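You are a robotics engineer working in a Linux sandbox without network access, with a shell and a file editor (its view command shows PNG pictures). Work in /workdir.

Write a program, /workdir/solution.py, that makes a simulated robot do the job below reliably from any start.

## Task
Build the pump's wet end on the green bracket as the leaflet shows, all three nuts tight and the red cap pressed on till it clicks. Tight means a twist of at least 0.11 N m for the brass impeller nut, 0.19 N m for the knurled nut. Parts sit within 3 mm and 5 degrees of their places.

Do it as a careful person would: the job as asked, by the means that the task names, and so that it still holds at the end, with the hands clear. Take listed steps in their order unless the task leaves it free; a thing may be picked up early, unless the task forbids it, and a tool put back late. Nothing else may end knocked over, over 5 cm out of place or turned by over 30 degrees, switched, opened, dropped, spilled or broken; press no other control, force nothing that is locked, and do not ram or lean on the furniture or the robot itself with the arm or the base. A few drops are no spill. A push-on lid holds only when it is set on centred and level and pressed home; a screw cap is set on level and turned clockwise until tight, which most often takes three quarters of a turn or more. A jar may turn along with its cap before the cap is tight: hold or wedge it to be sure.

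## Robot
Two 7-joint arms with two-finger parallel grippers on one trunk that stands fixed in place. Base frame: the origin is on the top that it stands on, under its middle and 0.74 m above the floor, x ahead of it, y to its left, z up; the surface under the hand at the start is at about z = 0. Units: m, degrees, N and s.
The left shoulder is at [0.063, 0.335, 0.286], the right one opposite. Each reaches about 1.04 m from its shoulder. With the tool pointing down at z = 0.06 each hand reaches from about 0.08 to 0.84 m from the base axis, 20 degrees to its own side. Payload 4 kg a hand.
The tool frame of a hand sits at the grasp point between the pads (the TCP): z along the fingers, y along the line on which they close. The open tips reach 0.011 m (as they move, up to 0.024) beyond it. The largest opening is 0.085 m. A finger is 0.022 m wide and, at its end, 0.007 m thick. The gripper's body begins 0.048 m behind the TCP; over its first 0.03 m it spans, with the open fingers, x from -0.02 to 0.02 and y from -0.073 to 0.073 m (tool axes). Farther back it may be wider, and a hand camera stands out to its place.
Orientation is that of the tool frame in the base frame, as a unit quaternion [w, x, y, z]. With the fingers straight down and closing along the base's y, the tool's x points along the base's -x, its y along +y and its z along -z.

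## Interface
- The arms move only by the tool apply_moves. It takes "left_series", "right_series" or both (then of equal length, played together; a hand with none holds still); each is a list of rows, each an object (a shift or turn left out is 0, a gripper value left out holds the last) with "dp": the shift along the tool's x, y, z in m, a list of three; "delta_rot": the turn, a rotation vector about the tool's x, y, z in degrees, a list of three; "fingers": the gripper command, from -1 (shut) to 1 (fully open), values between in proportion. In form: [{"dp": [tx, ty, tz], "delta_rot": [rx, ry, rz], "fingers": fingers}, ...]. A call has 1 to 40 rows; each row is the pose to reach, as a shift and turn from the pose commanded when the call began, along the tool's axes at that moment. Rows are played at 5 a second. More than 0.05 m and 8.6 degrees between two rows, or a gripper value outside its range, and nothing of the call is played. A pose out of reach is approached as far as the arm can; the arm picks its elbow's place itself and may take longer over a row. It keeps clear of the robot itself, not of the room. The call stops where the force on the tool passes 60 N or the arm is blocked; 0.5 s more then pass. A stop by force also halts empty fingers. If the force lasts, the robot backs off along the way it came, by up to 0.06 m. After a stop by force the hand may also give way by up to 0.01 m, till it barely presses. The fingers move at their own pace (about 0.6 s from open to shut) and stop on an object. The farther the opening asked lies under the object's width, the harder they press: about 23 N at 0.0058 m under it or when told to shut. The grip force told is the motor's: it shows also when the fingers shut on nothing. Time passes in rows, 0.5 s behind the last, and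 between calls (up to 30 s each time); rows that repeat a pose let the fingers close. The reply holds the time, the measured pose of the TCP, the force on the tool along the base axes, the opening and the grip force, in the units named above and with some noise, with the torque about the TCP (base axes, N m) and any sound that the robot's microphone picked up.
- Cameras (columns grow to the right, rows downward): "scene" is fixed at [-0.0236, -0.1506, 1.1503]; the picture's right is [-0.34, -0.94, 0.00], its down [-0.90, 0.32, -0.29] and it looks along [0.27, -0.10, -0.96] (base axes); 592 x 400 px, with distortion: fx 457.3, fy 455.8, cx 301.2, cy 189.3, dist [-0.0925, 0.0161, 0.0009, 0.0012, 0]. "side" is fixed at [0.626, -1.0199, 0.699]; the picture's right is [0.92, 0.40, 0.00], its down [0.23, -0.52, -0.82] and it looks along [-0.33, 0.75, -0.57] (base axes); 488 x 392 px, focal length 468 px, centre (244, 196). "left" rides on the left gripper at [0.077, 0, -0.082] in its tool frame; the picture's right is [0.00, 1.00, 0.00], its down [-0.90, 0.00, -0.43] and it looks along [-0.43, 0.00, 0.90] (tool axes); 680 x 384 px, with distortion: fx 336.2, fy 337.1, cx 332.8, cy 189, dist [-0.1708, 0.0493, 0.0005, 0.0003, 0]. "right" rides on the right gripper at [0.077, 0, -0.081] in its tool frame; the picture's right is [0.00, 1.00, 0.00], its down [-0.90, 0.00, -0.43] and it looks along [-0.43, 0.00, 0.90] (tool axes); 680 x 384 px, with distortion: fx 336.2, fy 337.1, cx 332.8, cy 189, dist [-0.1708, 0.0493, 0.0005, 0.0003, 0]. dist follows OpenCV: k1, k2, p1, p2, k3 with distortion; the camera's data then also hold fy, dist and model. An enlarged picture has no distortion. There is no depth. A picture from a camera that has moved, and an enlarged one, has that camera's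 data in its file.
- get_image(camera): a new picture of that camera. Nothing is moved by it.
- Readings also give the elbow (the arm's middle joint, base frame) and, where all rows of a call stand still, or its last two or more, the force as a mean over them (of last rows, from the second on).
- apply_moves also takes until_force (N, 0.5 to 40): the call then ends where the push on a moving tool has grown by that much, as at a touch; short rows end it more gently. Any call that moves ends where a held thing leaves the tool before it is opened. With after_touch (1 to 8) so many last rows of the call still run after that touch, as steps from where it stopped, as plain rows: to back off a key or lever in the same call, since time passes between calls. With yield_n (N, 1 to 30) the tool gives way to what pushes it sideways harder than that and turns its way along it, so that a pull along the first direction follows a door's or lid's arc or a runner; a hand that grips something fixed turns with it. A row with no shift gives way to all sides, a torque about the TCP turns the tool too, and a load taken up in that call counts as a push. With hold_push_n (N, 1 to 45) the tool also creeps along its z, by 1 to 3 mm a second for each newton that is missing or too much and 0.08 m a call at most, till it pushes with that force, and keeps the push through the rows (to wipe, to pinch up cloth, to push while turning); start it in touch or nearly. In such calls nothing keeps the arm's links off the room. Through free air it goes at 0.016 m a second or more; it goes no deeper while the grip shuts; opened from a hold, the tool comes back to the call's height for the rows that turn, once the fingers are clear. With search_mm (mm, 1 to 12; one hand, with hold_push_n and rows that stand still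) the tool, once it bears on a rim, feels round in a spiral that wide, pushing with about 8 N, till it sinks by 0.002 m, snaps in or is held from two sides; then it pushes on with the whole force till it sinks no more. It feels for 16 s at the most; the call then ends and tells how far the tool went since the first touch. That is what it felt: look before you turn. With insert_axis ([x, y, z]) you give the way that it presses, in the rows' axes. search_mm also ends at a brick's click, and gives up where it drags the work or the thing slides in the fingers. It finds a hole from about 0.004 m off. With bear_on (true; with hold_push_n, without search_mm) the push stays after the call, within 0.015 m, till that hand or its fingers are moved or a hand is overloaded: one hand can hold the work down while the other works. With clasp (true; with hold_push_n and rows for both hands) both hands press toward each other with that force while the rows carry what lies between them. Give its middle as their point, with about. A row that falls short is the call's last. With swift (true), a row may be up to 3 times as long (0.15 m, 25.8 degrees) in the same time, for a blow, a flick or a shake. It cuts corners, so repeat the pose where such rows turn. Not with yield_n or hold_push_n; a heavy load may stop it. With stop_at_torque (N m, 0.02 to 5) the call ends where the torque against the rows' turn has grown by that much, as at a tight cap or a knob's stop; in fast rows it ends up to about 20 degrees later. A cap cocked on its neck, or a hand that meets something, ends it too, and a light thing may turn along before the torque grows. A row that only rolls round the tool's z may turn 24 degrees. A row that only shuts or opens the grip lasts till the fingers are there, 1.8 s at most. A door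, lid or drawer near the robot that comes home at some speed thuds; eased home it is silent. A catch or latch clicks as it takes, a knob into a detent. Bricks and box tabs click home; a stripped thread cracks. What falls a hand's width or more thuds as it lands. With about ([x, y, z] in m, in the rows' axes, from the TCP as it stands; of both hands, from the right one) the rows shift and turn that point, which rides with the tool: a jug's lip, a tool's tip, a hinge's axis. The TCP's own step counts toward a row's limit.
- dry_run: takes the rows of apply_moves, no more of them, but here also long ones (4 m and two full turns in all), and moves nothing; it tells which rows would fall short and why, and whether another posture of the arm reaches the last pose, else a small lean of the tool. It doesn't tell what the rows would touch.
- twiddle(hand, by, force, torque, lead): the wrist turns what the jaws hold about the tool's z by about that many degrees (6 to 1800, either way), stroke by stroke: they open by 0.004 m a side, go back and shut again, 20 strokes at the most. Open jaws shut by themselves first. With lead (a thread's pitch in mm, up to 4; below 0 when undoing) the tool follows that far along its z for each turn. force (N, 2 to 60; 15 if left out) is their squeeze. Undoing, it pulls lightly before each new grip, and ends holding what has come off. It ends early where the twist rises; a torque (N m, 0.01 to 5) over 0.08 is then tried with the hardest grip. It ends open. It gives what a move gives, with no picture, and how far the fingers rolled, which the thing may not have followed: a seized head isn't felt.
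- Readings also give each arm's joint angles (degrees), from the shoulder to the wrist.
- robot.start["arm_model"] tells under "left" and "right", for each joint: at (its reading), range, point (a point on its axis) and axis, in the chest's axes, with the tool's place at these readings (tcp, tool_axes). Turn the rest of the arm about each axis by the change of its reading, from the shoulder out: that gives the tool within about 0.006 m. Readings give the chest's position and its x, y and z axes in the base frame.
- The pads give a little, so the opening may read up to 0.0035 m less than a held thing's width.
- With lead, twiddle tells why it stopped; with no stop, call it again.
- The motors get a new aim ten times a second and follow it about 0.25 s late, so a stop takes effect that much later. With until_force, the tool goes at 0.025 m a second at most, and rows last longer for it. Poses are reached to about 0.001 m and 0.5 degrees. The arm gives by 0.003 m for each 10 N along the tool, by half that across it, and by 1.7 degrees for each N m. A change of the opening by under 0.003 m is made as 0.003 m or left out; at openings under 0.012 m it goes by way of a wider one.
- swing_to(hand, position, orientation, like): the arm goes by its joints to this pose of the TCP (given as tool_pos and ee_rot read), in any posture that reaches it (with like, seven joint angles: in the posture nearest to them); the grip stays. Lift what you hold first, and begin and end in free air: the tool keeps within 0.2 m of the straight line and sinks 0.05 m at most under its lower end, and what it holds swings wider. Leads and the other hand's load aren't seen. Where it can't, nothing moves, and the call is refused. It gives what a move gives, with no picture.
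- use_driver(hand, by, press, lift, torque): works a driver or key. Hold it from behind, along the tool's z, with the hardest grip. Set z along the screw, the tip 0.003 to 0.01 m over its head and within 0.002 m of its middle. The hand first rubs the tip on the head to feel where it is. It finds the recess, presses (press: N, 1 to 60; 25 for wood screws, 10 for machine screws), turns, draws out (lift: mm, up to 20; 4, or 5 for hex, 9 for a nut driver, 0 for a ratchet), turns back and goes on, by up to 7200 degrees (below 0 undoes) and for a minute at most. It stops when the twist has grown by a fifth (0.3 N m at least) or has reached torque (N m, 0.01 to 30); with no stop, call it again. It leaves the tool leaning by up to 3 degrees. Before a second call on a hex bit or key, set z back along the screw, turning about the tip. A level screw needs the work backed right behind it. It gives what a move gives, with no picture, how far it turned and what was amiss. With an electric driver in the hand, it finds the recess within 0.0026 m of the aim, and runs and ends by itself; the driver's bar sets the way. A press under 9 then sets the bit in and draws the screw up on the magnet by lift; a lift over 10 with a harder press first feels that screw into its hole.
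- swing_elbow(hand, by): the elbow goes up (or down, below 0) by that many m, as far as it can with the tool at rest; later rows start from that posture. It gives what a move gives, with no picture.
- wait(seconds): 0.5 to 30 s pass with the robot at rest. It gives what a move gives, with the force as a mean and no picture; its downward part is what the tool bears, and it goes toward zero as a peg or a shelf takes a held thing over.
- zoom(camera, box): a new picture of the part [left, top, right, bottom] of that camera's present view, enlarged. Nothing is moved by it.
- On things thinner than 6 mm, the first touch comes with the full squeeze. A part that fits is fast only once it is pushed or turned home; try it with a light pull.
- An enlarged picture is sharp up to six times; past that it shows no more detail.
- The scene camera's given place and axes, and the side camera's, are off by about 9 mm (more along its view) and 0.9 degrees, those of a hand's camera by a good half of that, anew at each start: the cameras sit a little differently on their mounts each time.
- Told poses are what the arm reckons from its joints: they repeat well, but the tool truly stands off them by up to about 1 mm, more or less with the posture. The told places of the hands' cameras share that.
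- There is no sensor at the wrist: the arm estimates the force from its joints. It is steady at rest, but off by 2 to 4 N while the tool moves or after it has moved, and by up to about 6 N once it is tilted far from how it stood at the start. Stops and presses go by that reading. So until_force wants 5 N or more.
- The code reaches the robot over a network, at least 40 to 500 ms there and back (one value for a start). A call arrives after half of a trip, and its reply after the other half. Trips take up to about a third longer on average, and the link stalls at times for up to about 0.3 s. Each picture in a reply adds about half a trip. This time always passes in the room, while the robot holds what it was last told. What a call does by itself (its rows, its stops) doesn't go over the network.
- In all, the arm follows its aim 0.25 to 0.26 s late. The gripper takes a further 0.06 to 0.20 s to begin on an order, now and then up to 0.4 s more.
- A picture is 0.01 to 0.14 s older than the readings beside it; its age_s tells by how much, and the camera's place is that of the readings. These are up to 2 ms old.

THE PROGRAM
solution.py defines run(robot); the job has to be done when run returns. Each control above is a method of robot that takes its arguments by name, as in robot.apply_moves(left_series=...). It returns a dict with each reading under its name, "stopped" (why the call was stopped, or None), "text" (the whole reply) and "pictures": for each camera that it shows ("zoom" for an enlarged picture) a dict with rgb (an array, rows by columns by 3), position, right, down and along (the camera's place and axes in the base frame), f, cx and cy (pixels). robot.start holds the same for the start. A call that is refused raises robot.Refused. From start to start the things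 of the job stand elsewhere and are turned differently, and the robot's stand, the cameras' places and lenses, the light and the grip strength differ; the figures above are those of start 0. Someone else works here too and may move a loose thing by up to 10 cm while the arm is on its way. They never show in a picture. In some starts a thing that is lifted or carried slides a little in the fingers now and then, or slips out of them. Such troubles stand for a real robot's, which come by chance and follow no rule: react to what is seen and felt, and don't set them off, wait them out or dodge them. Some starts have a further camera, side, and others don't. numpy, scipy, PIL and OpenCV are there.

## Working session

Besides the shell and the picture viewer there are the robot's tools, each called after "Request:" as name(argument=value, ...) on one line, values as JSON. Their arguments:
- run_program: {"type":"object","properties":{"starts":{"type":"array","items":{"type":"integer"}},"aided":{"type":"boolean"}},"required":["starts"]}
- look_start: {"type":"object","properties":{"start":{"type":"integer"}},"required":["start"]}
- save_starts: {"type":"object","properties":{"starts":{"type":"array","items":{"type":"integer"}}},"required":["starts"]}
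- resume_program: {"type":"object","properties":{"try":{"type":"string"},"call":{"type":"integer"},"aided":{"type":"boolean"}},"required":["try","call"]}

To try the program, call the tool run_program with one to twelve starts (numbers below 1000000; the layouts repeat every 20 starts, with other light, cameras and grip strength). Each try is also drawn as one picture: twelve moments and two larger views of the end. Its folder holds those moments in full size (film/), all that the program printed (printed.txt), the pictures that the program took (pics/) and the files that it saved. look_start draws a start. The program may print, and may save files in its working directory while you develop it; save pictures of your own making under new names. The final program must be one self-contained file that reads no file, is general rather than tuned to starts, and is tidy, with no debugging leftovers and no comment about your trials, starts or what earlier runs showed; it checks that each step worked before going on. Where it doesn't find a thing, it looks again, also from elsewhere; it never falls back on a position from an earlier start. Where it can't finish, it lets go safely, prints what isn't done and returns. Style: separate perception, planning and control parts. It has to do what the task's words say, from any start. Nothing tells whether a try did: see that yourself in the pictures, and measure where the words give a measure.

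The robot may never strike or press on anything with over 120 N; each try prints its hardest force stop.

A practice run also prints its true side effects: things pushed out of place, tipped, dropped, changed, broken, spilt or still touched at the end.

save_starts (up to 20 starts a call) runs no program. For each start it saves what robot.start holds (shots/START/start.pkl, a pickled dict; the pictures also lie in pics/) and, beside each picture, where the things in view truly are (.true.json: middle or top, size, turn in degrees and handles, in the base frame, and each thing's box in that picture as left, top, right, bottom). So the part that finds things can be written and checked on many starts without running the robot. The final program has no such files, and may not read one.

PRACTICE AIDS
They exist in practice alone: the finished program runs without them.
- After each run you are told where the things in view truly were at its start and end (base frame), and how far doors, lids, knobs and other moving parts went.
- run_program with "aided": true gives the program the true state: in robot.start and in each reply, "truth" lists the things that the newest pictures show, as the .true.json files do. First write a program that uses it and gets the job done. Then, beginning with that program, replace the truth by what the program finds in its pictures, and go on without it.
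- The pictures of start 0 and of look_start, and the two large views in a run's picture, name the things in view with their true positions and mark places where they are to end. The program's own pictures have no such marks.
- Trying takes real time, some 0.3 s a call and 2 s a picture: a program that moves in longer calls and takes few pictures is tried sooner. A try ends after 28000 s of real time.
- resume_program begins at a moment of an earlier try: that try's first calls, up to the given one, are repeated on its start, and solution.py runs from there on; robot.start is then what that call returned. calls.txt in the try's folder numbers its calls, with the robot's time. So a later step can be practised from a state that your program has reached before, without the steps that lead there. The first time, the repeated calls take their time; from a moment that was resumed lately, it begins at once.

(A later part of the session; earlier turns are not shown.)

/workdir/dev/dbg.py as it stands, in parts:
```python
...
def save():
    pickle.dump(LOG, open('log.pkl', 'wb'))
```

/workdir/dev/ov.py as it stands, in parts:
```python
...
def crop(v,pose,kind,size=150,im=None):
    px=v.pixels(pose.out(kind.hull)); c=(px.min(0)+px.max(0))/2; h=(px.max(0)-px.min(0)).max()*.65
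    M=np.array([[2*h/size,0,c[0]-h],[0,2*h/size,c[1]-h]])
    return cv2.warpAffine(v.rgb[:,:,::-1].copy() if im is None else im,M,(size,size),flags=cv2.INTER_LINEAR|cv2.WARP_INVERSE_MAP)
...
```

View /workdir/tmp/m416.png

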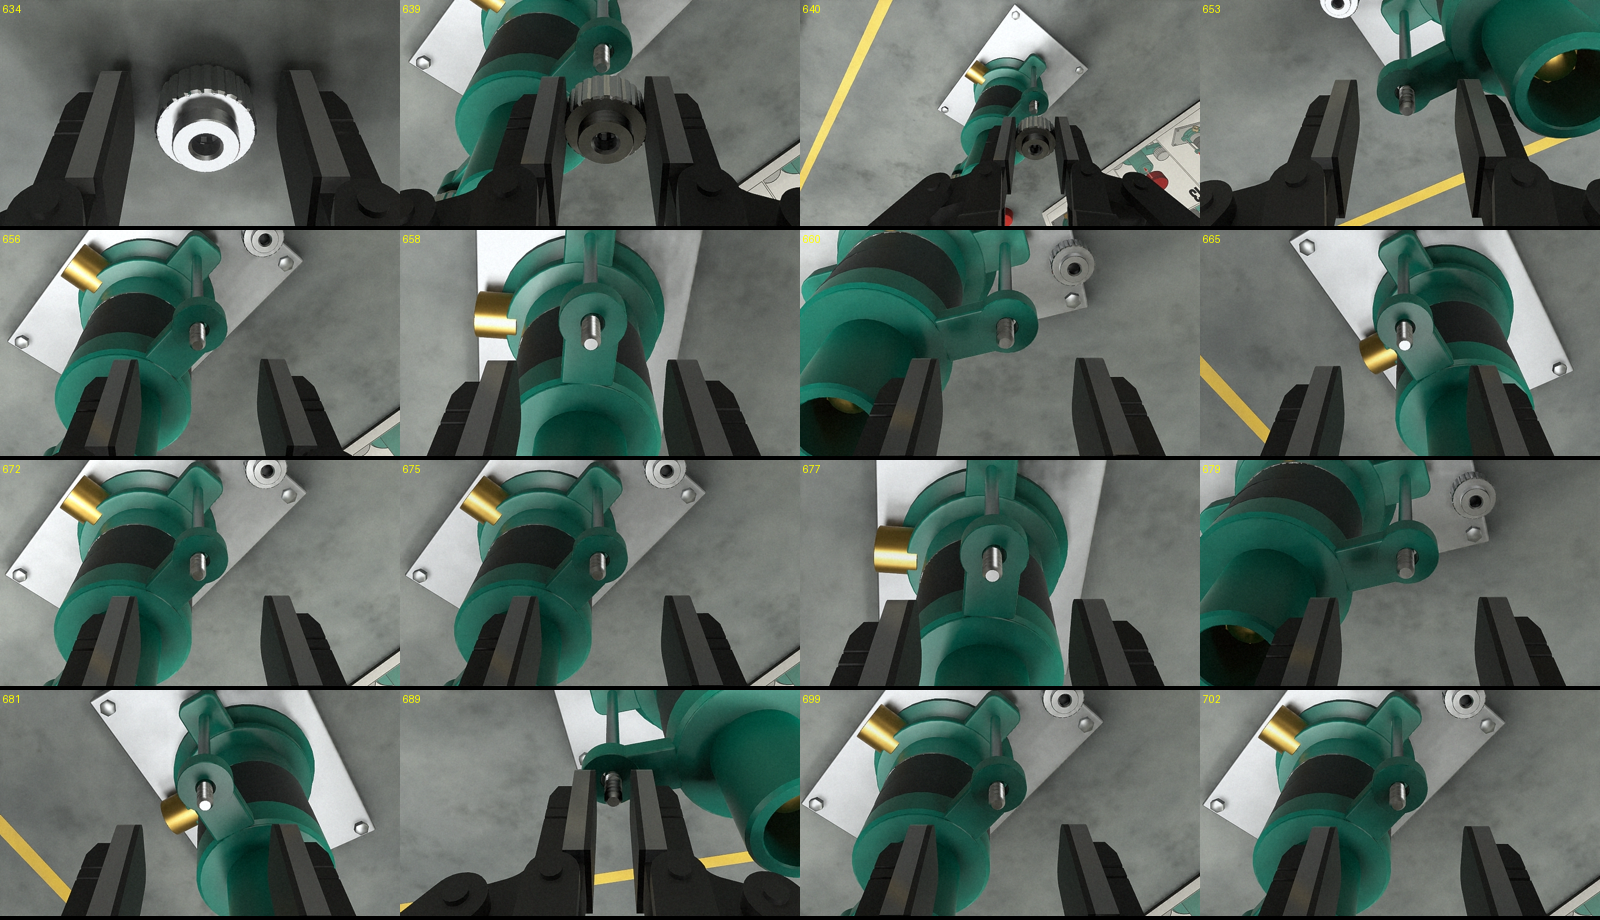

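```bash
cd /workdir && cat src/b_catalogue.py
```

```text
# ======================================================================================
# Catalogue: the parts, the bracket and the gripper
# ======================================================================================

@dataclass(frozen=True, eq=False)
class Kind:
    """A kind of part. Its frame stands under its middle, at its foot."""
    name: str
    shape: Shape
    rings: tuple         # (radius, height) of the circles that give it away from afar
    face: tuple          # (radius, height) of a ring on its top that shows its colour
    colour: str
    radius: float
    height: float
    grip_width: float
    grip_level: float    # how far above its foot the finger tips end
    period: float = 0.0  # the turn after which it fits again; 0 if it is round
    mark: Shape = None   # edges that tell it from what looks like it
    mark_worth: float = 0.25  # how much it adds to the score if the mark shows
    dark_foot: bool = False  # whether it stands on a ring of black rubber
    faint: bool = False  # whether it may hardly stand out from the bench
    flats: bool = False  # whether it is taken across the flats of a hexagon
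    lean: float = 0.0    # how far a hand has to lean to bring it down past the tip of the shaft
    attitude: Pose = Pose()  # the pose of the part itself in this frame
    waist: float = 0.0   # the point of the part's own axis under which this frame stands

    @property
    def part(self):
        """The kind that it is when it stands upright."""
        return self

    @property
    def lies(self):
        """Whether it lies on its side."""
        return 45 < self.attitude.tilt < 170

    @property
    def pillars(self):
        """Its body as upright cylinders: x, y, radius and top."""
        return [(x, y, outer, top) for x, y, _, outer, _, top in self.shape.tubes]

    @property
    def drums(self):
        """For each tube of its body, points round its two ends."""
        return [np.vstack([ring_points(outer, z, 12) for z in ends]) + [x, y, 0]
                for x, y, _, outer, *ends in self.shape.tubes]

    @property
    def hull(self):
        """Points all round its body."""
        return np.vstack(self.drums)


@dataclass(frozen=True, eq=False)
class TippedKind(Kind):
    """A part that has fallen over. Unless it is upside down, its top points along the frame's x."""
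    part: Kind = None


def tipped(kind, tilts, waist, width, edges, mark=None, spin=0.0):
    """The part at rest at each of the tilts, showing these edges. It is taken at a waist of this width (both in mm)."""
    for tilt in tilts:
        R = turn([0, tilt, 0]) @ turn(UP * spin)
        hull = (kind.hull - UP * waist * MM) @ R.T
        raised, radius, height = -hull[:, 2].min(), np.linalg.norm(hull[:, :2], axis=1).max(), np.ptp(hull[:, 2])
        attitude = Pose(UP * raised - R[:, 2] * waist * MM, R)
        shape, its_mark = (part and TippedShape(part.among([(kind.shape, Pose())]), attitude, radius, height)
                           for part in (edges, mark))
        lies = tilt < 180
        mark_worth = 0.06 if lies else kind.mark_worth if kind is DIFFUSER else 0.35
        grip_level = max(1.5 * MM, raised - 9 * MM)
        yield TippedKind(kind.name, shape, (), (), kind.colour, radius, height, width * MM, grip_level,
                         period=360 * lies, mark=its_mark, mark_worth=mark_worth,
                         faint=lies and kind in (CHAMBER, *NUTS), attitude=attitude, waist=waist * MM, part=kind)


def metres(*values):
    return tuple(np.array(values) * MM)


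STUD_TOP = 130 * MM
SHAFT_TOP = 136 * MM
INLET_TOP = 156 * MM


def cover_shape():
    shape = Shape().circle(12.7, 54).circle(17, 53.4).circle(30, 13.5).tube(12.7, 17, 0, 54).tube(12.7, 30, 0, 13.5)
    for sign in (1, -1):
        ear = (52 * sign, 0)
        shape.circle(3.7, 16, ear).arc(11, 15.5, 90 - 90 * sign - 115, 90 - 90 * sign + 115, ear)
        shape.tube(3.7, 11, 6, 15.5, ear).tube(0, 9, 6, 14.5, (37 * sign, 0))
        for y in (9, -9):
            shape.line((30 * sign, y, 14.5), (45 * sign, y, 14.5), 6)
    return shape.flank(17, 20, 50, 6)


def casing_flank(shoulder, top):
    """The wall of a casing and the spigot on it."""
    return Shape().drum(30, 0, shoulder).circle(26, 0).circle(25.3, top).circle(22.6, top)


def brass_nut_shape():
    shape = Shape().hexagon(16, 12).hexagon(16, 0).circle(7.4, 14).tube(0, 8, 0, 12).tube(0, 7.4, 12, 14)
    for i in range(6):
        corner = direction(60 * i) * 16 / np.sqrt(3)
        shape.line(corner, corner + UP * 12, 4)
    return shape


def brass_nut_flank():
    """The nut as it lies on a flat: the edges of its upper half, and its dome."""
    shape = Shape().circle(4, 0).tube(0, 8.6, 0, 12).arc(7, 14.3, 60, 240)
    corners = [direction(angle) * 16 / np.sqrt(3) for angle in (60, 120, 180, 240)]
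    for a, b in zip(corners, corners[1:]):
        shape.line(a, b, 7).line(a + UP * 12, b + UP * 12, 7)
    for corner in corners:
        shape.line(corner, corner + UP * 12, 9)
    for side in (direction(60), direction(240)):
        shape.line(side * 7.6 + UP * 12, side * 7 + UP * 14.3, 3).line(side * 7 + UP * 14.3, side * 3.5 + UP * 16.5, 5)
    return shape.line(direction(60) * 3.5 + UP * 16.5, direction(240) * 3.5 + UP * 16.5, 5)


def knurled_nut_shape():
    """The flat lands of its 24 teeth, on the top face, under the chamfer and at the lower end."""
    shape = Shape().tube(0, 11.6, 5, 17).tube(0, 12.3, 5, 16).tube(0, 7.8, 0, 5)
    for r, z in ((11.6, 17), (12.45, 16), (12.45, 5)):
        for tooth in range(0, 360, 15):
            shape.line(direction(tooth - 3.75) * r + UP * z, direction(tooth + 3.75) * r + UP * z, 2)
    return shape


def knurled_nut_flank():
    """The nut from its side, where the grooves between its teeth show best."""
    shape = Shape().drum(12.3, 5.5, 16.5).drum(7.9, 0, 5).circle(3.3, 0)
    for tooth in range(0, 360, 12):
        shape.line(direction(tooth) * 12.3 + UP * 5, direction(tooth) * 12.3 + UP * 17, 7)
    return shape


def bracket_shape():
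    """The bracket on its plate. Its x axis runs through the studs, and the brass outlet points along its -y."""
    shape = Shape().circle(39.3, 33.8).circle(46.3, 12.4).circle(23, 36).circle(3, 136).circle(4, 134.3)
    shape.tube(0, 39.3, 12, 33.8).tube(0, 46.3, 9, 12.4).tube(0, 5.5, 34, 124).tube(0, 4, 124, 134.3)
    corners = [(89.3, 59.3, 9.4), (-89.3, 59.3, 9.4), (-89.3, -59.3, 9.4), (89.3, -59.3, 9.4)]
    for a, b in zip(corners, corners[1:] + corners[:1]):
        shape.line(a, b, 30)
    for stud in ((52, 0), (-52, 0)):
        shape.flank(3, 45, 126, 16, stud).circle(1.9, 130, stud).tube(0, 3, 30, 129, stud).tube(0, 12, 20, 32, stud)
    return shape.flank(4, 126, 134, 5).tube(0, 13, 10, 34, (0, -48))


BRACKET = Kind("bracket", bracket_shape(), metres((39.3, 33.8), (24, 35)), metres(32, 34), "green", 108 * MM, SHAFT_TOP,
               0, 0, 360)
CERAMIC = Kind("ceramic seal ring",
               Shape().circle(6.5, 8.9).circle(13, 8.7).circle(13, 5).circle(13.1, 0).tube(6.4, 13, 0, 8.9),
               metres((6.5, 8.9), (13, 8.7)), metres(9.8, 9), "plain", 13 * MM, 9 * MM, 26 * MM, 1.5 * MM,
               mark=Shape().circle(6.5, 8.9), dark_foot=True)
SPRING = Kind("spring seal",
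              Shape().circle(6.3, 16.5).circle(12, 16.4).circle(11.9, 0).tube(6.3, 11.9, 0, 16.5),
              metres((6.3, 16.5), (12, 16.4)), metres(9.3, 16.5), "plain", 12 * MM, 16.5 * MM, 24 * MM, 2 * MM,
              mark=Shape().circle(6.3, 16.5), dark_foot=True)
CHAMBER = Kind("seal chamber",
               Shape().circle(22.6, 26.8).circle(30, 23.7).circle(30, 0).circle(26, 24).flank(30, 3, 21, 5)
               .tube(26, 30, 0, 23.7).tube(22.6, 25.5, 17.5, 26.8),
               metres((22.6, 26.8), (30, 23.7)), metres(28, 24), "plain", 30 * MM, 27 * MM, 60 * MM, 7 * MM, lean=20)
IMPELLER = Kind("impeller",
                Shape().circle(9.5, 21.7).circle(21.9, 2).hexagon(10.6, 22).tube(5.3, 9.5, 0, 22).tube(5.3, 21.9, 0, 2),
                metres((9.5, 21.7), (21.9, 2)), metres(7.8, 22), "plain", 22 * MM, 22 * MM, 18 * MM, 11.5 * MM, 60,
                mark=Shape().circle(9.5, 21.7).flank(9.5, 12, 20, 8), flats=True)
DIFFUSER = Kind("diffuser ring",
                Shape().circle(22.6, 24.7).circle(30, 21.9).circle(30, 0).circle(26, 22).circle(11.7, 15.9)
                .flank(30, 3, 19, 5).tube(26, 30, 0, 21.9).tube(22.6, 25.5, 12.5, 24.7),
                metres((30, 21.9), (11.7, 15.9)), metres(28, 22), "plain", 30 * MM, 25 * MM, 60 * MM, 14 * MM,
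                mark=Shape().circle(11.7, 15.9).tube(22.6, 25, 0, 24.7))
BRASS_NUT = Kind("brass nut", brass_nut_shape(),
                 metres((7.4, 14), (8.6, 10)), metres(4.5, 15.5), "brass", 9.2 * MM, 16.5 * MM, 16 * MM, 2 * MM, 60,
                 flats=True)
COVER = Kind("inlet cover", cover_shape(),
             metres((12.7, 54), (30, 13.5)), metres(15, 54), "green", 63 * MM, 54 * MM, 34 * MM, 30 * MM, 180)
KNURLED_NUT = Kind("knurled nut", knurled_nut_shape(),
                   metres((11.8, 16.5), (12.2, 5)), metres(7, 17), "plain", 12.5 * MM, 17 * MM, 24.8 * MM, 4.5 * MM, 15,
                   faint=True)
CAP = Kind("red cap",
           Shape().circle(20.2, 14.3).circle(20.3, 0).flank(20.3, 2, 12, 4).tube(0, 20.2, 0, 14.3),
           metres((20.2, 14.3),), metres(12, 15), "red", 20.5 * MM, 15 * MM, 40.5 * MM, 3 * MM)

PARTS = (CERAMIC, SPRING, CHAMBER, IMPELLER, DIFFUSER, BRASS_NUT, COVER, KNURLED_NUT, CAP)
NUTS = (BRASS_NUT, KNURLED_NUT)
CASINGS = (CHAMBER, DIFFUSER, COVER)  # these are not guided by the shaft, but drop over a low spigot
TIPPED = (*tipped(CERAMIC, (92, 180), 4.5, 26, Shape().drum(13, 0, 8.7).circle(13, 5).circle(6.5, 8.9).circle(6.6, 0)),
          *tipped(SPRING, (90, 180), 8, 24,
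                  Shape().drum(11.9, 0, 16.4).circle(11.9, 4).circle(6.3, 16.5).circle(6.3, 0)),
          *tipped(CHAMBER, (90, 180), 12, 60, casing_flank(23.7, 26.8).circle(22.6, 17.5)),
          *tipped(DIFFUSER, (90,), 11, 60,
                  casing_flank(21.9, 24.7).circle(11.7, 15.9).circle(12.9, 12.5).tube(12, 26, 12.5, 15.9)),
          *tipped(DIFFUSER, (180,), 11, 60,
                  Shape().drum(30, 0, 21.9).circle(26, 0).circle(12.9, 12.5), Shape().circle(12.9, 12.5)),
          *tipped(IMPELLER, (90, 133, 180), 2, 44,
                  Shape().circle(21.9, 0).circle(5.7, 0).circle(9.5, 21.7).flank(9.5, 10, 21, 10)),
          *tipped(BRASS_NUT, (90,), 6, 18, brass_nut_flank(), spin=30),
          *tipped(COVER, (108,), 40, 34, cover_shape().circle(30, 0).circle(25.5, 0), spin=90),
          *tipped(KNURLED_NUT, (90,), 10.5, 24.8, knurled_nut_flank(), Shape().drum(7.9, 0, 5)),
          *tipped(KNURLED_NUT, (180,), 10.5, 24.8,
                  Shape().circle(12, 5).circle(7.8, 0).circle(3.3, 0), Shape().circle(7.8, 0).circle(3.3, 0)),
          *tipped(CAP, (90, 180), 7.5, 40.5, Shape().drum(20.3, 0, 14.5).circle(17.4, 0), Shape().circle(17.4, 0)))


@dataclass(frozen=True, eq=False)
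class Step:
    """A step of the leaflet: a part, and its seat in the bracket's frame."""
    kind: Kind
    seat: Pose
    entry: float = SHAFT_TOP  # the height of the tip that the part goes over
    pitch: float = 0.0        # of a nut's thread, in mm
    torque: float = 0.0       # the twist from which a nut counts as tight, in N m
    lead_in: float = 0.0      # how far at least a nut drops over the tip before its thread takes


def seat_at(x, z, yaw=0.0):
    return Pose.upright([x * MM, 0, z * MM], yaw)


STEPS = (Step(CERAMIC, seat_at(0, 34)),
         Step(SPRING, seat_at(0, 43)),
         Step(CHAMBER, seat_at(0, 34)),
         Step(IMPELLER, seat_at(0, 59.5, 30)),
         Step(DIFFUSER, seat_at(0, 58)),
         Step(IMPELLER, seat_at(0, 81.5, 30)),
         Step(DIFFUSER, seat_at(0, 80)),
         Step(IMPELLER, seat_at(0, 103.5, 30)),
         Step(BRASS_NUT, seat_at(0, 125), pitch=1.25, torque=0.11, lead_in=2.2 * MM),
         Step(COVER, seat_at(0, 102)),
         Step(KNURLED_NUT, seat_at(52, 118), STUD_TOP, pitch=1.0, torque=0.19, lead_in=4.2 * MM),
         Step(KNURLED_NUT, seat_at(-52, 118), STUD_TOP, pitch=1.0, torque=0.19, lead_in=4.2 * MM),
         Step(CAP, seat_at(0, 144), INLET_TOP))
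COVER_NUTS = [step for step in STEPS if step.kind is KNURLED_NUT]

# The leaflet's frame stands under its middle, with x along its foot and y toward its back.
LEAFLET_SIZE = np.array([0.42, 0.193, 0.265])
LEAFLET_FOOT = np.array([0, -LEAFLET_SIZE[1] / 2, 0])
LEAFLET_RISE = np.array([0, 0.153, LEAFLET_SIZE[2]])  # from its foot to its top edge
# The wall rises right behind the leaflet, and cartons may line it on both sides, from this corner on.
CARTON_CORNER = np.array([0.37, -0.09, 0.125])
PLATE_TOP = 10 * MM
PLATE = np.array([[-0.09, -0.06, -PLATE_TOP], [0.09, 0.06, PLATE_TOP]])  # the bracket's, in its frame
PLATE_RIMS = [np.where(np.arange(3) == axis, end, PLATE) for end in PLATE for axis in (0, 1)]

# The robot's own foot, flange and slanting post, as upright cylinders (x, y, radius, top), and the plate over the foot.
ROBOT_STAND = ((0, 0, 0.048, 0.11), (-0.09, 0, 0.04, 0.11),
               *((0.02 - 0.27 * top, 0, 0.028, top) for top in (0.18, 0.28, 0.38, 0.48, 0.6)))
STAND_PLATE = np.array([[-0.09, -0.026, 0.092], [0.075, 0.026, 0.112]])
FINGER_WIDTH = 22 * MM
WIDEST = 85 * MM
PALM_BEHIND_TCP = 48 * MM
HAND_BOXES = (((-0.02, -0.073, -0.078), (0.02, 0.073, -PALM_BEHIND_TCP)),  # the gripper's knuckles
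              ((-0.038, -0.045, -0.15), (0.038, 0.045, -0.078)),           # its body
              ((0.038, -0.03, -0.125), (0.115, 0.03, -0.065)),             # the camera
              ((0.038, -0.055, -0.2), (0.1, 0.055, -0.125)),               # the housing over it
              ((-0.04, -0.04, -0.35), (0.04, 0.04, -0.15)))                # the wrist


def tip_reach(opening):
    """How far the finger tips stand beyond the TCP; they swing back as they open."""
    openings, reaches = metres(0, 12, 26, 42, 60, 72, 85), metres(24.2, 24.2, 23.7, 22.2, 18.9, 15.7, 11.2)
    return float(np.interp(opening, openings, reaches))


def finger_boxes(opening):
    """The pads and their links, as boxes (low corner, high corner) in the tool frame."""
    tip, half, boxes = tip_reach(opening), opening / 2, []
    for x, y0, y1, z0, z1 in ((FINGER_WIDTH / 2, half, half + 8 * MM, tip - 38 * MM, tip),
                              (8 * MM, half + 8 * MM, half + 14 * MM, tip - 38 * MM, tip - 6 * MM),
                              (14 * MM, half, half + 22 * MM, tip - 52 * MM, tip - 32 * MM),
                              (19 * MM, half, max(half + 30 * MM, 62 * MM), -PALM_BEHIND_TCP, tip - 44 * MM)):
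        boxes += [((-x, sign * y0, z0), (x, sign * y1, z1)) for sign in (1, -1)]
    return boxes
```

```bash
cd /workdir && grep -n "^def \|^class \|    def " src/c_vision.py src/d_finding.py && grep -n "def is_borne_out" -B2 -A30 src/d_finding.py && grep -n "def fit_seated" -A25 src/d_finding.py; grep -n "def fit_held" -A25 src/d_finding.py
```

```text
src/c_vision.py:5:class Lens:
src/c_vision.py:8:    def __init__(self, picture):
src/c_vision.py:14:    def pixels(self, points):
src/c_vision.py:25:    def holds(self, pixels, border=2):
src/c_vision.py:29:def told_camera(picture):
src/c_vision.py:33:def sample(image, pixels):
src/c_vision.py:42:def edge_field(tone, floor):
src/c_vision.py:49:class View:
src/c_vision.py:52:    def __init__(self, picture, camera, tool=None):
src/c_vision.py:57:    def pixels(self, points):
src/c_vision.py:60:    def scale(self, point):
src/c_vision.py:64:    def cover(self, points):
src/c_vision.py:71:    def shows(self, pixels):
src/c_vision.py:74:    def colours(self, points):
src/c_vision.py:79:    def tone(self, blur=1.0):
src/c_vision.py:85:    def field(self, blur=1.0):
src/c_vision.py:90:    def edges(self, shape, pose):
src/c_vision.py:99:    def agreement(self, pixels, normals, blur=1.0):
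src/c_vision.py:104:    def nearest_edges(self, pixels, normals, reach):
src/c_vision.py:119:def match_score(views, shape, pose):
src/c_vision.py:130:def best_among(views, shape, poses, shifts, grain):
src/c_vision.py:146:def best_of(views, shape, pose, shifts, turns=(0.0,), grain=0.5 * MM):
src/c_vision.py:151:def shift_grid(span, step, axes=np.eye(3)[:2]):
src/c_vision.py:157:def refine(views, shape, pose, slack, reaches=(1.2, 0.6, 0.4)):
src/c_vision.py:176:        def misses(step):
src/c_vision.py:191:def zoom_box(pixels, size, most=6.0):
src/c_vision.py:199:def tile_boxes(size, share=0.58):
src/d_finding.py:6:class Thing:
src/d_finding.py:13:    def is_sure(self):
src/d_finding.py:17:    def is_propped(self):
src/d_finding.py:22:    def footing(self):
src/d_finding.py:29:    def rests_like(self, other):
src/d_finding.py:34:def has_colour(colours, name):
src/d_finding.py:44:def colour_share(view, kind, pose):
src/d_finding.py:49:class TopView:
src/d_finding.py:53:    def __init__(self, view, spread=1.15):
src/d_finding.py:68:    def ring_scores(self, radius, height):
src/d_finding.py:80:    def peaks(self, kind, scores, least, apart):
src/d_finding.py:88:    def candidates(self, kind, least, most=5):
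src/d_finding.py:96:    def lumps(self, kind, most=8):
src/d_finding.py:107:def fit_standing(views, kind, near, span=3 * MM):
src/d_finding.py:124:def fit_propped(view, kind, near, span):
src/d_finding.py:141:def has_dark_foot(view, kind, pose):
src/d_finding.py:154:def shows_mark(view, thing):
src/d_finding.py:164:def is_in_plain_sight(view, thing):
src/d_finding.py:175:def is_borne_out(view, thing, least_if_faint=0.28):
src/d_finding.py:180:def recognise(view, guesses, span, possible):
src/d_finding.py:195:    def merit(fit):
src/d_finding.py:203:def make_out(view, known):
src/d_finding.py:209:def fit_bracket(view, near):
src/d_finding.py:226:def find_bracket(views):
src/d_finding.py:233:def fit_bracket_closely(view, shape, near, span):
src/d_finding.py:247:def refit_bracket(view, shape, known):
src/d_finding.py:255:def fit_held(view, thing):
src/d_finding.py:271:def fit_seated(view, kind, seat, others):
src/d_finding.py:281:def fit_leaflet(views, near, span, turns):
src/d_finding.py:307:def free_of_cartons(views, leaflet, sign, known):
src/d_finding.py:318:def solve_mount(sightings, bracket):
src/d_finding.py:325:    def unpack(x):
src/d_finding.py:328:    def misses(x):
173-
174-
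175:def is_borne_out(view, thing, least_if_faint=0.28):
176-    """Whether the view shows the part's edges, and its mark if that is in sight."""
177-    return (thing.is_sure or thing.kind.faint and thing.score > least_if_faint) and shows_mark(view, thing) is not False
178-
179-
180-def recognise(view, guesses, span, possible):
181-    """Which of the possible kinds stands where the guesses say: one that they name, one like it, or None."""
182-    places = {guess.kind.part: guess.footing for guess in guesses[::-1]}
183-    for guess, family in product(guesses, LOOK_ALIKES):
184-        if guess.kind.part in family:
185-            places = {**dict.fromkeys(family, guess.footing), **places}
186-    kinds = [kind for kind in possible if kind.part in places]
187-    fits = [fit_standing([view], kind, places[kind.part].nudged([0, 0, 0, 0, 0, by]), span)
188-            for kind in kinds for by in (range(0, 360, 90) if kind.lies else (0,))]
189-    if all(fit.score < 0.7 for fit in fits):
190-        may_lean = {kind.part for kind in kinds if kind.lies} - set(NUTS)
191-        leaning = [fit_propped(view, kind, places[kind.part], span)
192-                   for kind in kinds if kind.part in may_lean and not kind.lies]
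193-        fits += [fit for fit in leaning if fit.is_propped and fit.score > 0.55]
194-
195-    def merit(fit):
196-        lies_as_before = fit.kind.lies and fit.rests_like(guesses[0])
197-        marked = bool(shows_mark(view, fit))
198-        return fit.score + fit.kind.mark_worth * marked + 0.07 * lies_as_before - 0.15 * fit.is_propped
199-    plausible = [fit for fit in fits if is_in_plain_sight(view, fit) and is_borne_out(view, fit)]
200-    return max(plausible, key=merit, default=None)
201-
202-
203-def make_out(view, known):
204-    """A faint part right where it is known to stand, though it may hardly show in the hand's shadow; or None."""
205-    seen = fit_standing([view], known.kind, known.pose)
271:def fit_seated(view, kind, seat, others):
272-    """A part at or above its seat as the view shows it; others are the things round it."""
273-    shape = kind.shape.among([(other.kind.shape, seat.inverse() @ other.pose) for other in others])
274-    heights = np.arange(-4, max(20, (SHAFT_TOP - seat.p[2]) / MM), 0.5)[:, None] * MM * UP
275-    turns = np.arange(0, kind.period, kind.period / 12) if kind in NUTS else (0.0,)
276-    pose = best_of([view], shape, seat, heights, turns, MM)
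277-    pose = refine([view], shape, pose, [0.4, 0.4, 2, 1, 1, 3 if kind.period else 0])
278-    return Thing(kind, pose, match_score([view], shape, pose))
279-
280-
281-def fit_leaflet(views, near, span, turns):
282-    """The leaflet near a pose, by its outline, which is brighter inside than outside; with a score from 0 to 1."""
283-    half, slope = np.array([LEAFLET_SIZE[0] / 2, 0, 0]), LEAFLET_RISE / length(LEAFLET_RISE)
284-    rim, inward = [], []
285-    for share in np.linspace(0.03, 0.97, 20):
286-        foot, middle = LEAFLET_FOOT + half * (2 * share - 1), LEAFLET_FOOT + LEAFLET_RISE * share
287-        rim += [foot, foot + LEAFLET_RISE, middle - half, middle + half]
288-        inward += [slope, -slope, [1, 0, 0], [-1, 0, 0]]
289-    rim, inward = np.array(rim), np.array(inward) * 0.005
290-    step = max(0.003, span / 30)
291-    shifts, best, best_score = shift_grid(span, step, near.R.T[:2]), near, -1.0
292-    shifts = shifts[np.abs(shifts @ near.R[:, 1]) <= max(span / 2, 0.03)]
293-    greys = [view.tone().mean(-1) for view in views]
294-    for angle in turns:
295-        pose, total, count = near.nudged([0, 0, 0, 0, 0, angle]), 0.0, 0.0
296-        for view, grey in zip(views, greys):
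255:def fit_held(view, thing):
256-    """A part in the fingers as the view shows it, given the pose in the tool frame from which it may have slid."""
257-    kind, before = thing.kind, view.tool @ thing.pose
258-    in_place = best_of([view], kind.shape, before, shift_grid(1.6 * MM, 0.4 * MM))
259-    slides = shift_grid(6 * MM, 0.5 * MM, view.tool.R.T[::2]) + view.tool.R[:, 2] * 3 * MM
260-    pads = view.tool.out([0, 0, tip_reach(kind.grip_width) - 4 * MM])
261-    fits = []
262-    for swing in (None, 0, -5, 5, -11, 11):
263-        swivel = turn(view.tool.R[:, 1] * (swing or 0))
264-        swung = Pose(pads + swivel @ (before.p - pads), swivel @ before.R)
265-        pose = in_place if swing is None else best_of([view], kind.shape, swung, slides)
266-        pose = refine([view], kind.shape, pose, [2, 2, 1, 2, 2, 3 if kind.period else 0])
267-        fits.append(Thing(kind, view.tool.inverse() @ pose, match_score([view], kind.shape, pose)))
268-    return max(fits, key=lambda fit: fit.score + 0.08 * (fit is fits[0]))
269-
270-
271-def fit_seated(view, kind, seat, others):
272-    """A part at or above its seat as the view shows it; others are the things round it."""
273-    shape = kind.shape.among([(other.kind.shape, seat.inverse() @ other.pose) for other in others])
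274-    heights = np.arange(-4, max(20, (SHAFT_TOP - seat.p[2]) / MM), 0.5)[:, None] * MM * UP
275-    turns = np.arange(0, kind.period, kind.period / 12) if kind in NUTS else (0.0,)
276-    pose = best_of([view], shape, seat, heights, turns, MM)
277-    pose = refine([view], shape, pose, [0.4, 0.4, 2, 1, 1, 3 if kind.period else 0])
278-    return Thing(kind, pose, match_score([view], shape, pose))
279-
280-
```

```bash
cd /workdir && python - <<'P'
from PIL import Image, ImageDraw
ns=('596_zoom','597_zoom','601_zoom','603_zoom','624_zoom','625_right','626_zoom','627_zoom','628_zoom','631_zoom','634_zoom','639_zoom')
W=Image.new('RGB',(1600,900))
for i,n in enumerate(ns):
    im=Image.open(f'runs/067_start416/pics/{n}.png').convert('RGB'); im.thumbnail((400,300)); ImageDraw.Draw(im).text((3,3),str(n),fill='yellow'); W.paste(im,((i%4)*400,(i//4)*230))
W.crop((0,0,1600,690)).save('tmp/m416.png')
P
sed -n 1,48p src/d_finding.py; sed -n 105,208p src/d_finding.py
```

```text
# ======================================================================================
# Perception: finding the bracket, the parts and the furniture
# ======================================================================================

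@dataclass(eq=False)
class Thing:
    kind: Kind
    pose: Pose
    score: float = 1.0
    doubted: bool = False  # whether tries to take it have come to nothing

    @property
    def is_sure(self):
        return self.score >= 0.42 and not self.doubted

    @property
    def is_propped(self):
        """Whether it leans on something."""
        return self.pose.tilt > 7

    @property
    def footing(self):
        """The pose that it would have if it did not lean."""
        if not self.is_propped:
            return self.pose
        ground = max(0.0, self.pose.out(self.kind.hull)[:, 2].min())
        return Pose.upright(self.pose.out(UP * self.kind.height / 2), self.pose.yaw).at_height(ground)

    def rests_like(self, other):
        turned = self.kind.lies and abs(wrap(self.pose.yaw - other.pose.yaw)) > 25
        return self.kind is other.kind and not turned and (self.pose.inverse() @ other.pose).tilt < 7


def has_colour(colours, name):
    """Which of the RGB values pass for the named colour, whatever the light."""
    r, g, b = np.moveaxis(np.asarray(colours, float) + 2, -1, 0)
    high, low = np.maximum(np.maximum(r, g), b), np.minimum(np.minimum(r, g), b)
    return {"green": lambda: (g > 1.13 * r) & (g > 0.95 * b) & (b > r),
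            "red": lambda: (r > 1.35 * g) & (r > 1.35 * b) & (g < 1.3 * b),
            "brass": lambda: (r > 1.35 * b) & (g > 1.2 * b) & (r > 0.98 * g),
            "plain": lambda: high < 1.6 * low}[name]()


def colour_share(view, kind, pose):
    colours = view.colours(pose.out(ring_points(*kind.face)))
    return float(has_colour(colours, kind.colour).mean()) if len(colours) >= 6 else 0.0




def fit_standing(views, kind, near, span=3 * MM):
    """The part within span of a pose, as the pictures show it. On its side, it points about as the pose does."""
    finest = max(0.4 * MM, 0.7 / views[0].scale(near.p))
    grain, pose = max(finest, span / 12), near
    if kind.lies:
        pose = best_of(views, kind.shape, pose, shift_grid(span, 1.5 * grain), np.arange(-45, 45, 7.5), 1.5 * grain)
        pose = best_of(views, kind.shape, pose, shift_grid(5 * MM, grain / 2), np.arange(-4, 5, 2), grain / 2)
    else:
        pose = best_of(views, kind.shape, pose, shift_grid(span, grain), grain=grain)
        if kind.period:
            turns = np.arange(0, kind.period, min(4.0, kind.period / 6))
            pose = best_of(views, kind.shape, pose, shift_grid(3 * grain, grain), turns, grain)
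            pose = best_of(views, kind.shape, pose, shift_grid(2 * grain, finest), np.arange(-7.5, 7.5, 2.5), finest)
    pose = refine(views, kind.shape, pose, [2, 2, 0.7, 0, 0, 4 if kind.period else 0])
    return Thing(kind, pose, match_score(views, kind.shape, pose))


def fit_propped(view, kind, near, span):
    """The part within span of a pose on the ground, leaning any way on something that it has fallen against."""
    grain, rim, toward_eye = max(1.5 * MM, span / 8), min(kind.radius, 30 * MM), view.camera.p - near.p
    tilts = [turn(hinge) for hinge in shift_grid(40, 8) if 7 < length(hinge) < 42]
    poses = [Pose(near.p + UP * rim * length(R[:2, 2]) - R[:, 2] * [1, 1, 0] * kind.height / 2, R)
             for R in tilts if R[:, 2] @ toward_eye > 0.45 * length(toward_eye)]
    pose = best_among([view], kind.shape, poses or [near], shift_grid(span, grain), 1.5 * grain)
    pose = refine([view], kind.shape, pose, [3, 3, 3, 8, 8, 0], (3, 2, 1.2))
    if kind.period:
        pose = best_of([view], kind.shape, pose, shift_grid(MM, MM), np.arange(0, kind.period, 4.0), MM)
    pose = refine([view], kind.shape, pose, [2, 2, 3, 4, 4, 4 if kind.period else 0])
    return Thing(kind, pose, match_score([view], kind.shape, pose))


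LOOK_ALIKES = ((CERAMIC, SPRING, KNURLED_NUT), (CHAMBER, DIFFUSER))


def has_dark_foot(view, kind, pose):
    """Whether a seal in this pose is darker round its foot than round its top or, seen end on, than the bench."""
    eye = pose.into(view.camera.p)
    if length(eye[:2]) > 0.36 * abs(eye[2]):
        flank = np.array([direction(heading(eye) + by) * kind.radius + UP * z
                          for by in range(-60, 61, 6) for z in metres(1, 2, 3)])
        foot, other, rank = flank, flank + UP * (kind.height - 4 * MM), 85
    else:
        foot, other, rank = ring_points(9.5 * MM, 0), ring_points(1.5 * kind.radius, kind.height), 50
    foot, other = (view.colours(pose.out(points)) for points in (foot, other))
    return bool(foot.size and other.size and np.percentile(foot, rank) < 0.75 * np.percentile(other, rank))


def shows_mark(view, thing):
    """Whether the view shows the part's mark; None if it has none in sight."""
    kind = thing.kind
    if kind is not kind.part and kind.part.dark_foot:
        return has_dark_foot(view, kind.part, thing.pose @ kind.attitude)
    if kind.mark and len(view.edges(kind.mark, thing.pose)[0]) > 0.6 * len(kind.mark.points):
        return match_score([view], kind.mark, thing.pose) > (0.12 if kind.lies else 0.25)
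    return None


def is_in_plain_sight(view, thing):
    """Whether most of the edges that face the camera are in sight, enclose its colour and are more than a line."""
    facing, _ = thing.kind.shape.edges_seen_from(thing.pose.into(view.camera.p))
    points, pixels, normals = view.edges(thing.kind.shape, thing.pose)
    if len(points) <= 0.65 * len(facing):
        return False
    inside = view.colours(thing.pose.out(0.85 * points + 0.15 * points.mean(0)))
    across, along = np.linalg.eigvalsh(normals.T * view.agreement(pixels, normals) @ normals)
    return has_colour(inside, thing.kind.colour).sum() > len(inside) / 2 and across > 0.018 * along


def is_borne_out(view, thing, least_if_faint=0.28):
    """Whether the view shows the part's edges, and its mark if that is in sight."""
    return (thing.is_sure or thing.kind.faint and thing.score > least_if_faint) and shows_mark(view, thing) is not False


def recognise(view, guesses, span, possible):
    """Which of the possible kinds stands where the guesses say: one that they name, one like it, or None."""
    places = {guess.kind.part: guess.footing for guess in guesses[::-1]}
    for guess, family in product(guesses, LOOK_ALIKES):
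        if guess.kind.part in family:
            places = {**dict.fromkeys(family, guess.footing), **places}
    kinds = [kind for kind in possible if kind.part in places]
    fits = [fit_standing([view], kind, places[kind.part].nudged([0, 0, 0, 0, 0, by]), span)
            for kind in kinds for by in (range(0, 360, 90) if kind.lies else (0,))]
    if all(fit.score < 0.7 for fit in fits):
        may_lean = {kind.part for kind in kinds if kind.lies} - set(NUTS)
        leaning = [fit_propped(view, kind, places[kind.part], span)
                   for kind in kinds if kind.part in may_lean and not kind.lies]
        fits += [fit for fit in leaning if fit.is_propped and fit.score > 0.55]

    def merit(fit):
        lies_as_before = fit.kind.lies and fit.rests_like(guesses[0])
        marked = bool(shows_mark(view, fit))
        return fit.score + fit.kind.mark_worth * marked + 0.07 * lies_as_before - 0.15 * fit.is_propped
    plausible = [fit for fit in fits if is_in_plain_sight(view, fit) and is_borne_out(view, fit)]
    return max(plausible, key=merit, default=None)


def make_out(view, known):
    """A faint part right where it is known to stand, though it may hardly show in the hand's shadow; or None."""
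    seen = fit_standing([view], known.kind, known.pose)
    return seen if known.kind.faint and known.is_sure and is_borne_out(view, seen, 0.16) else None
```

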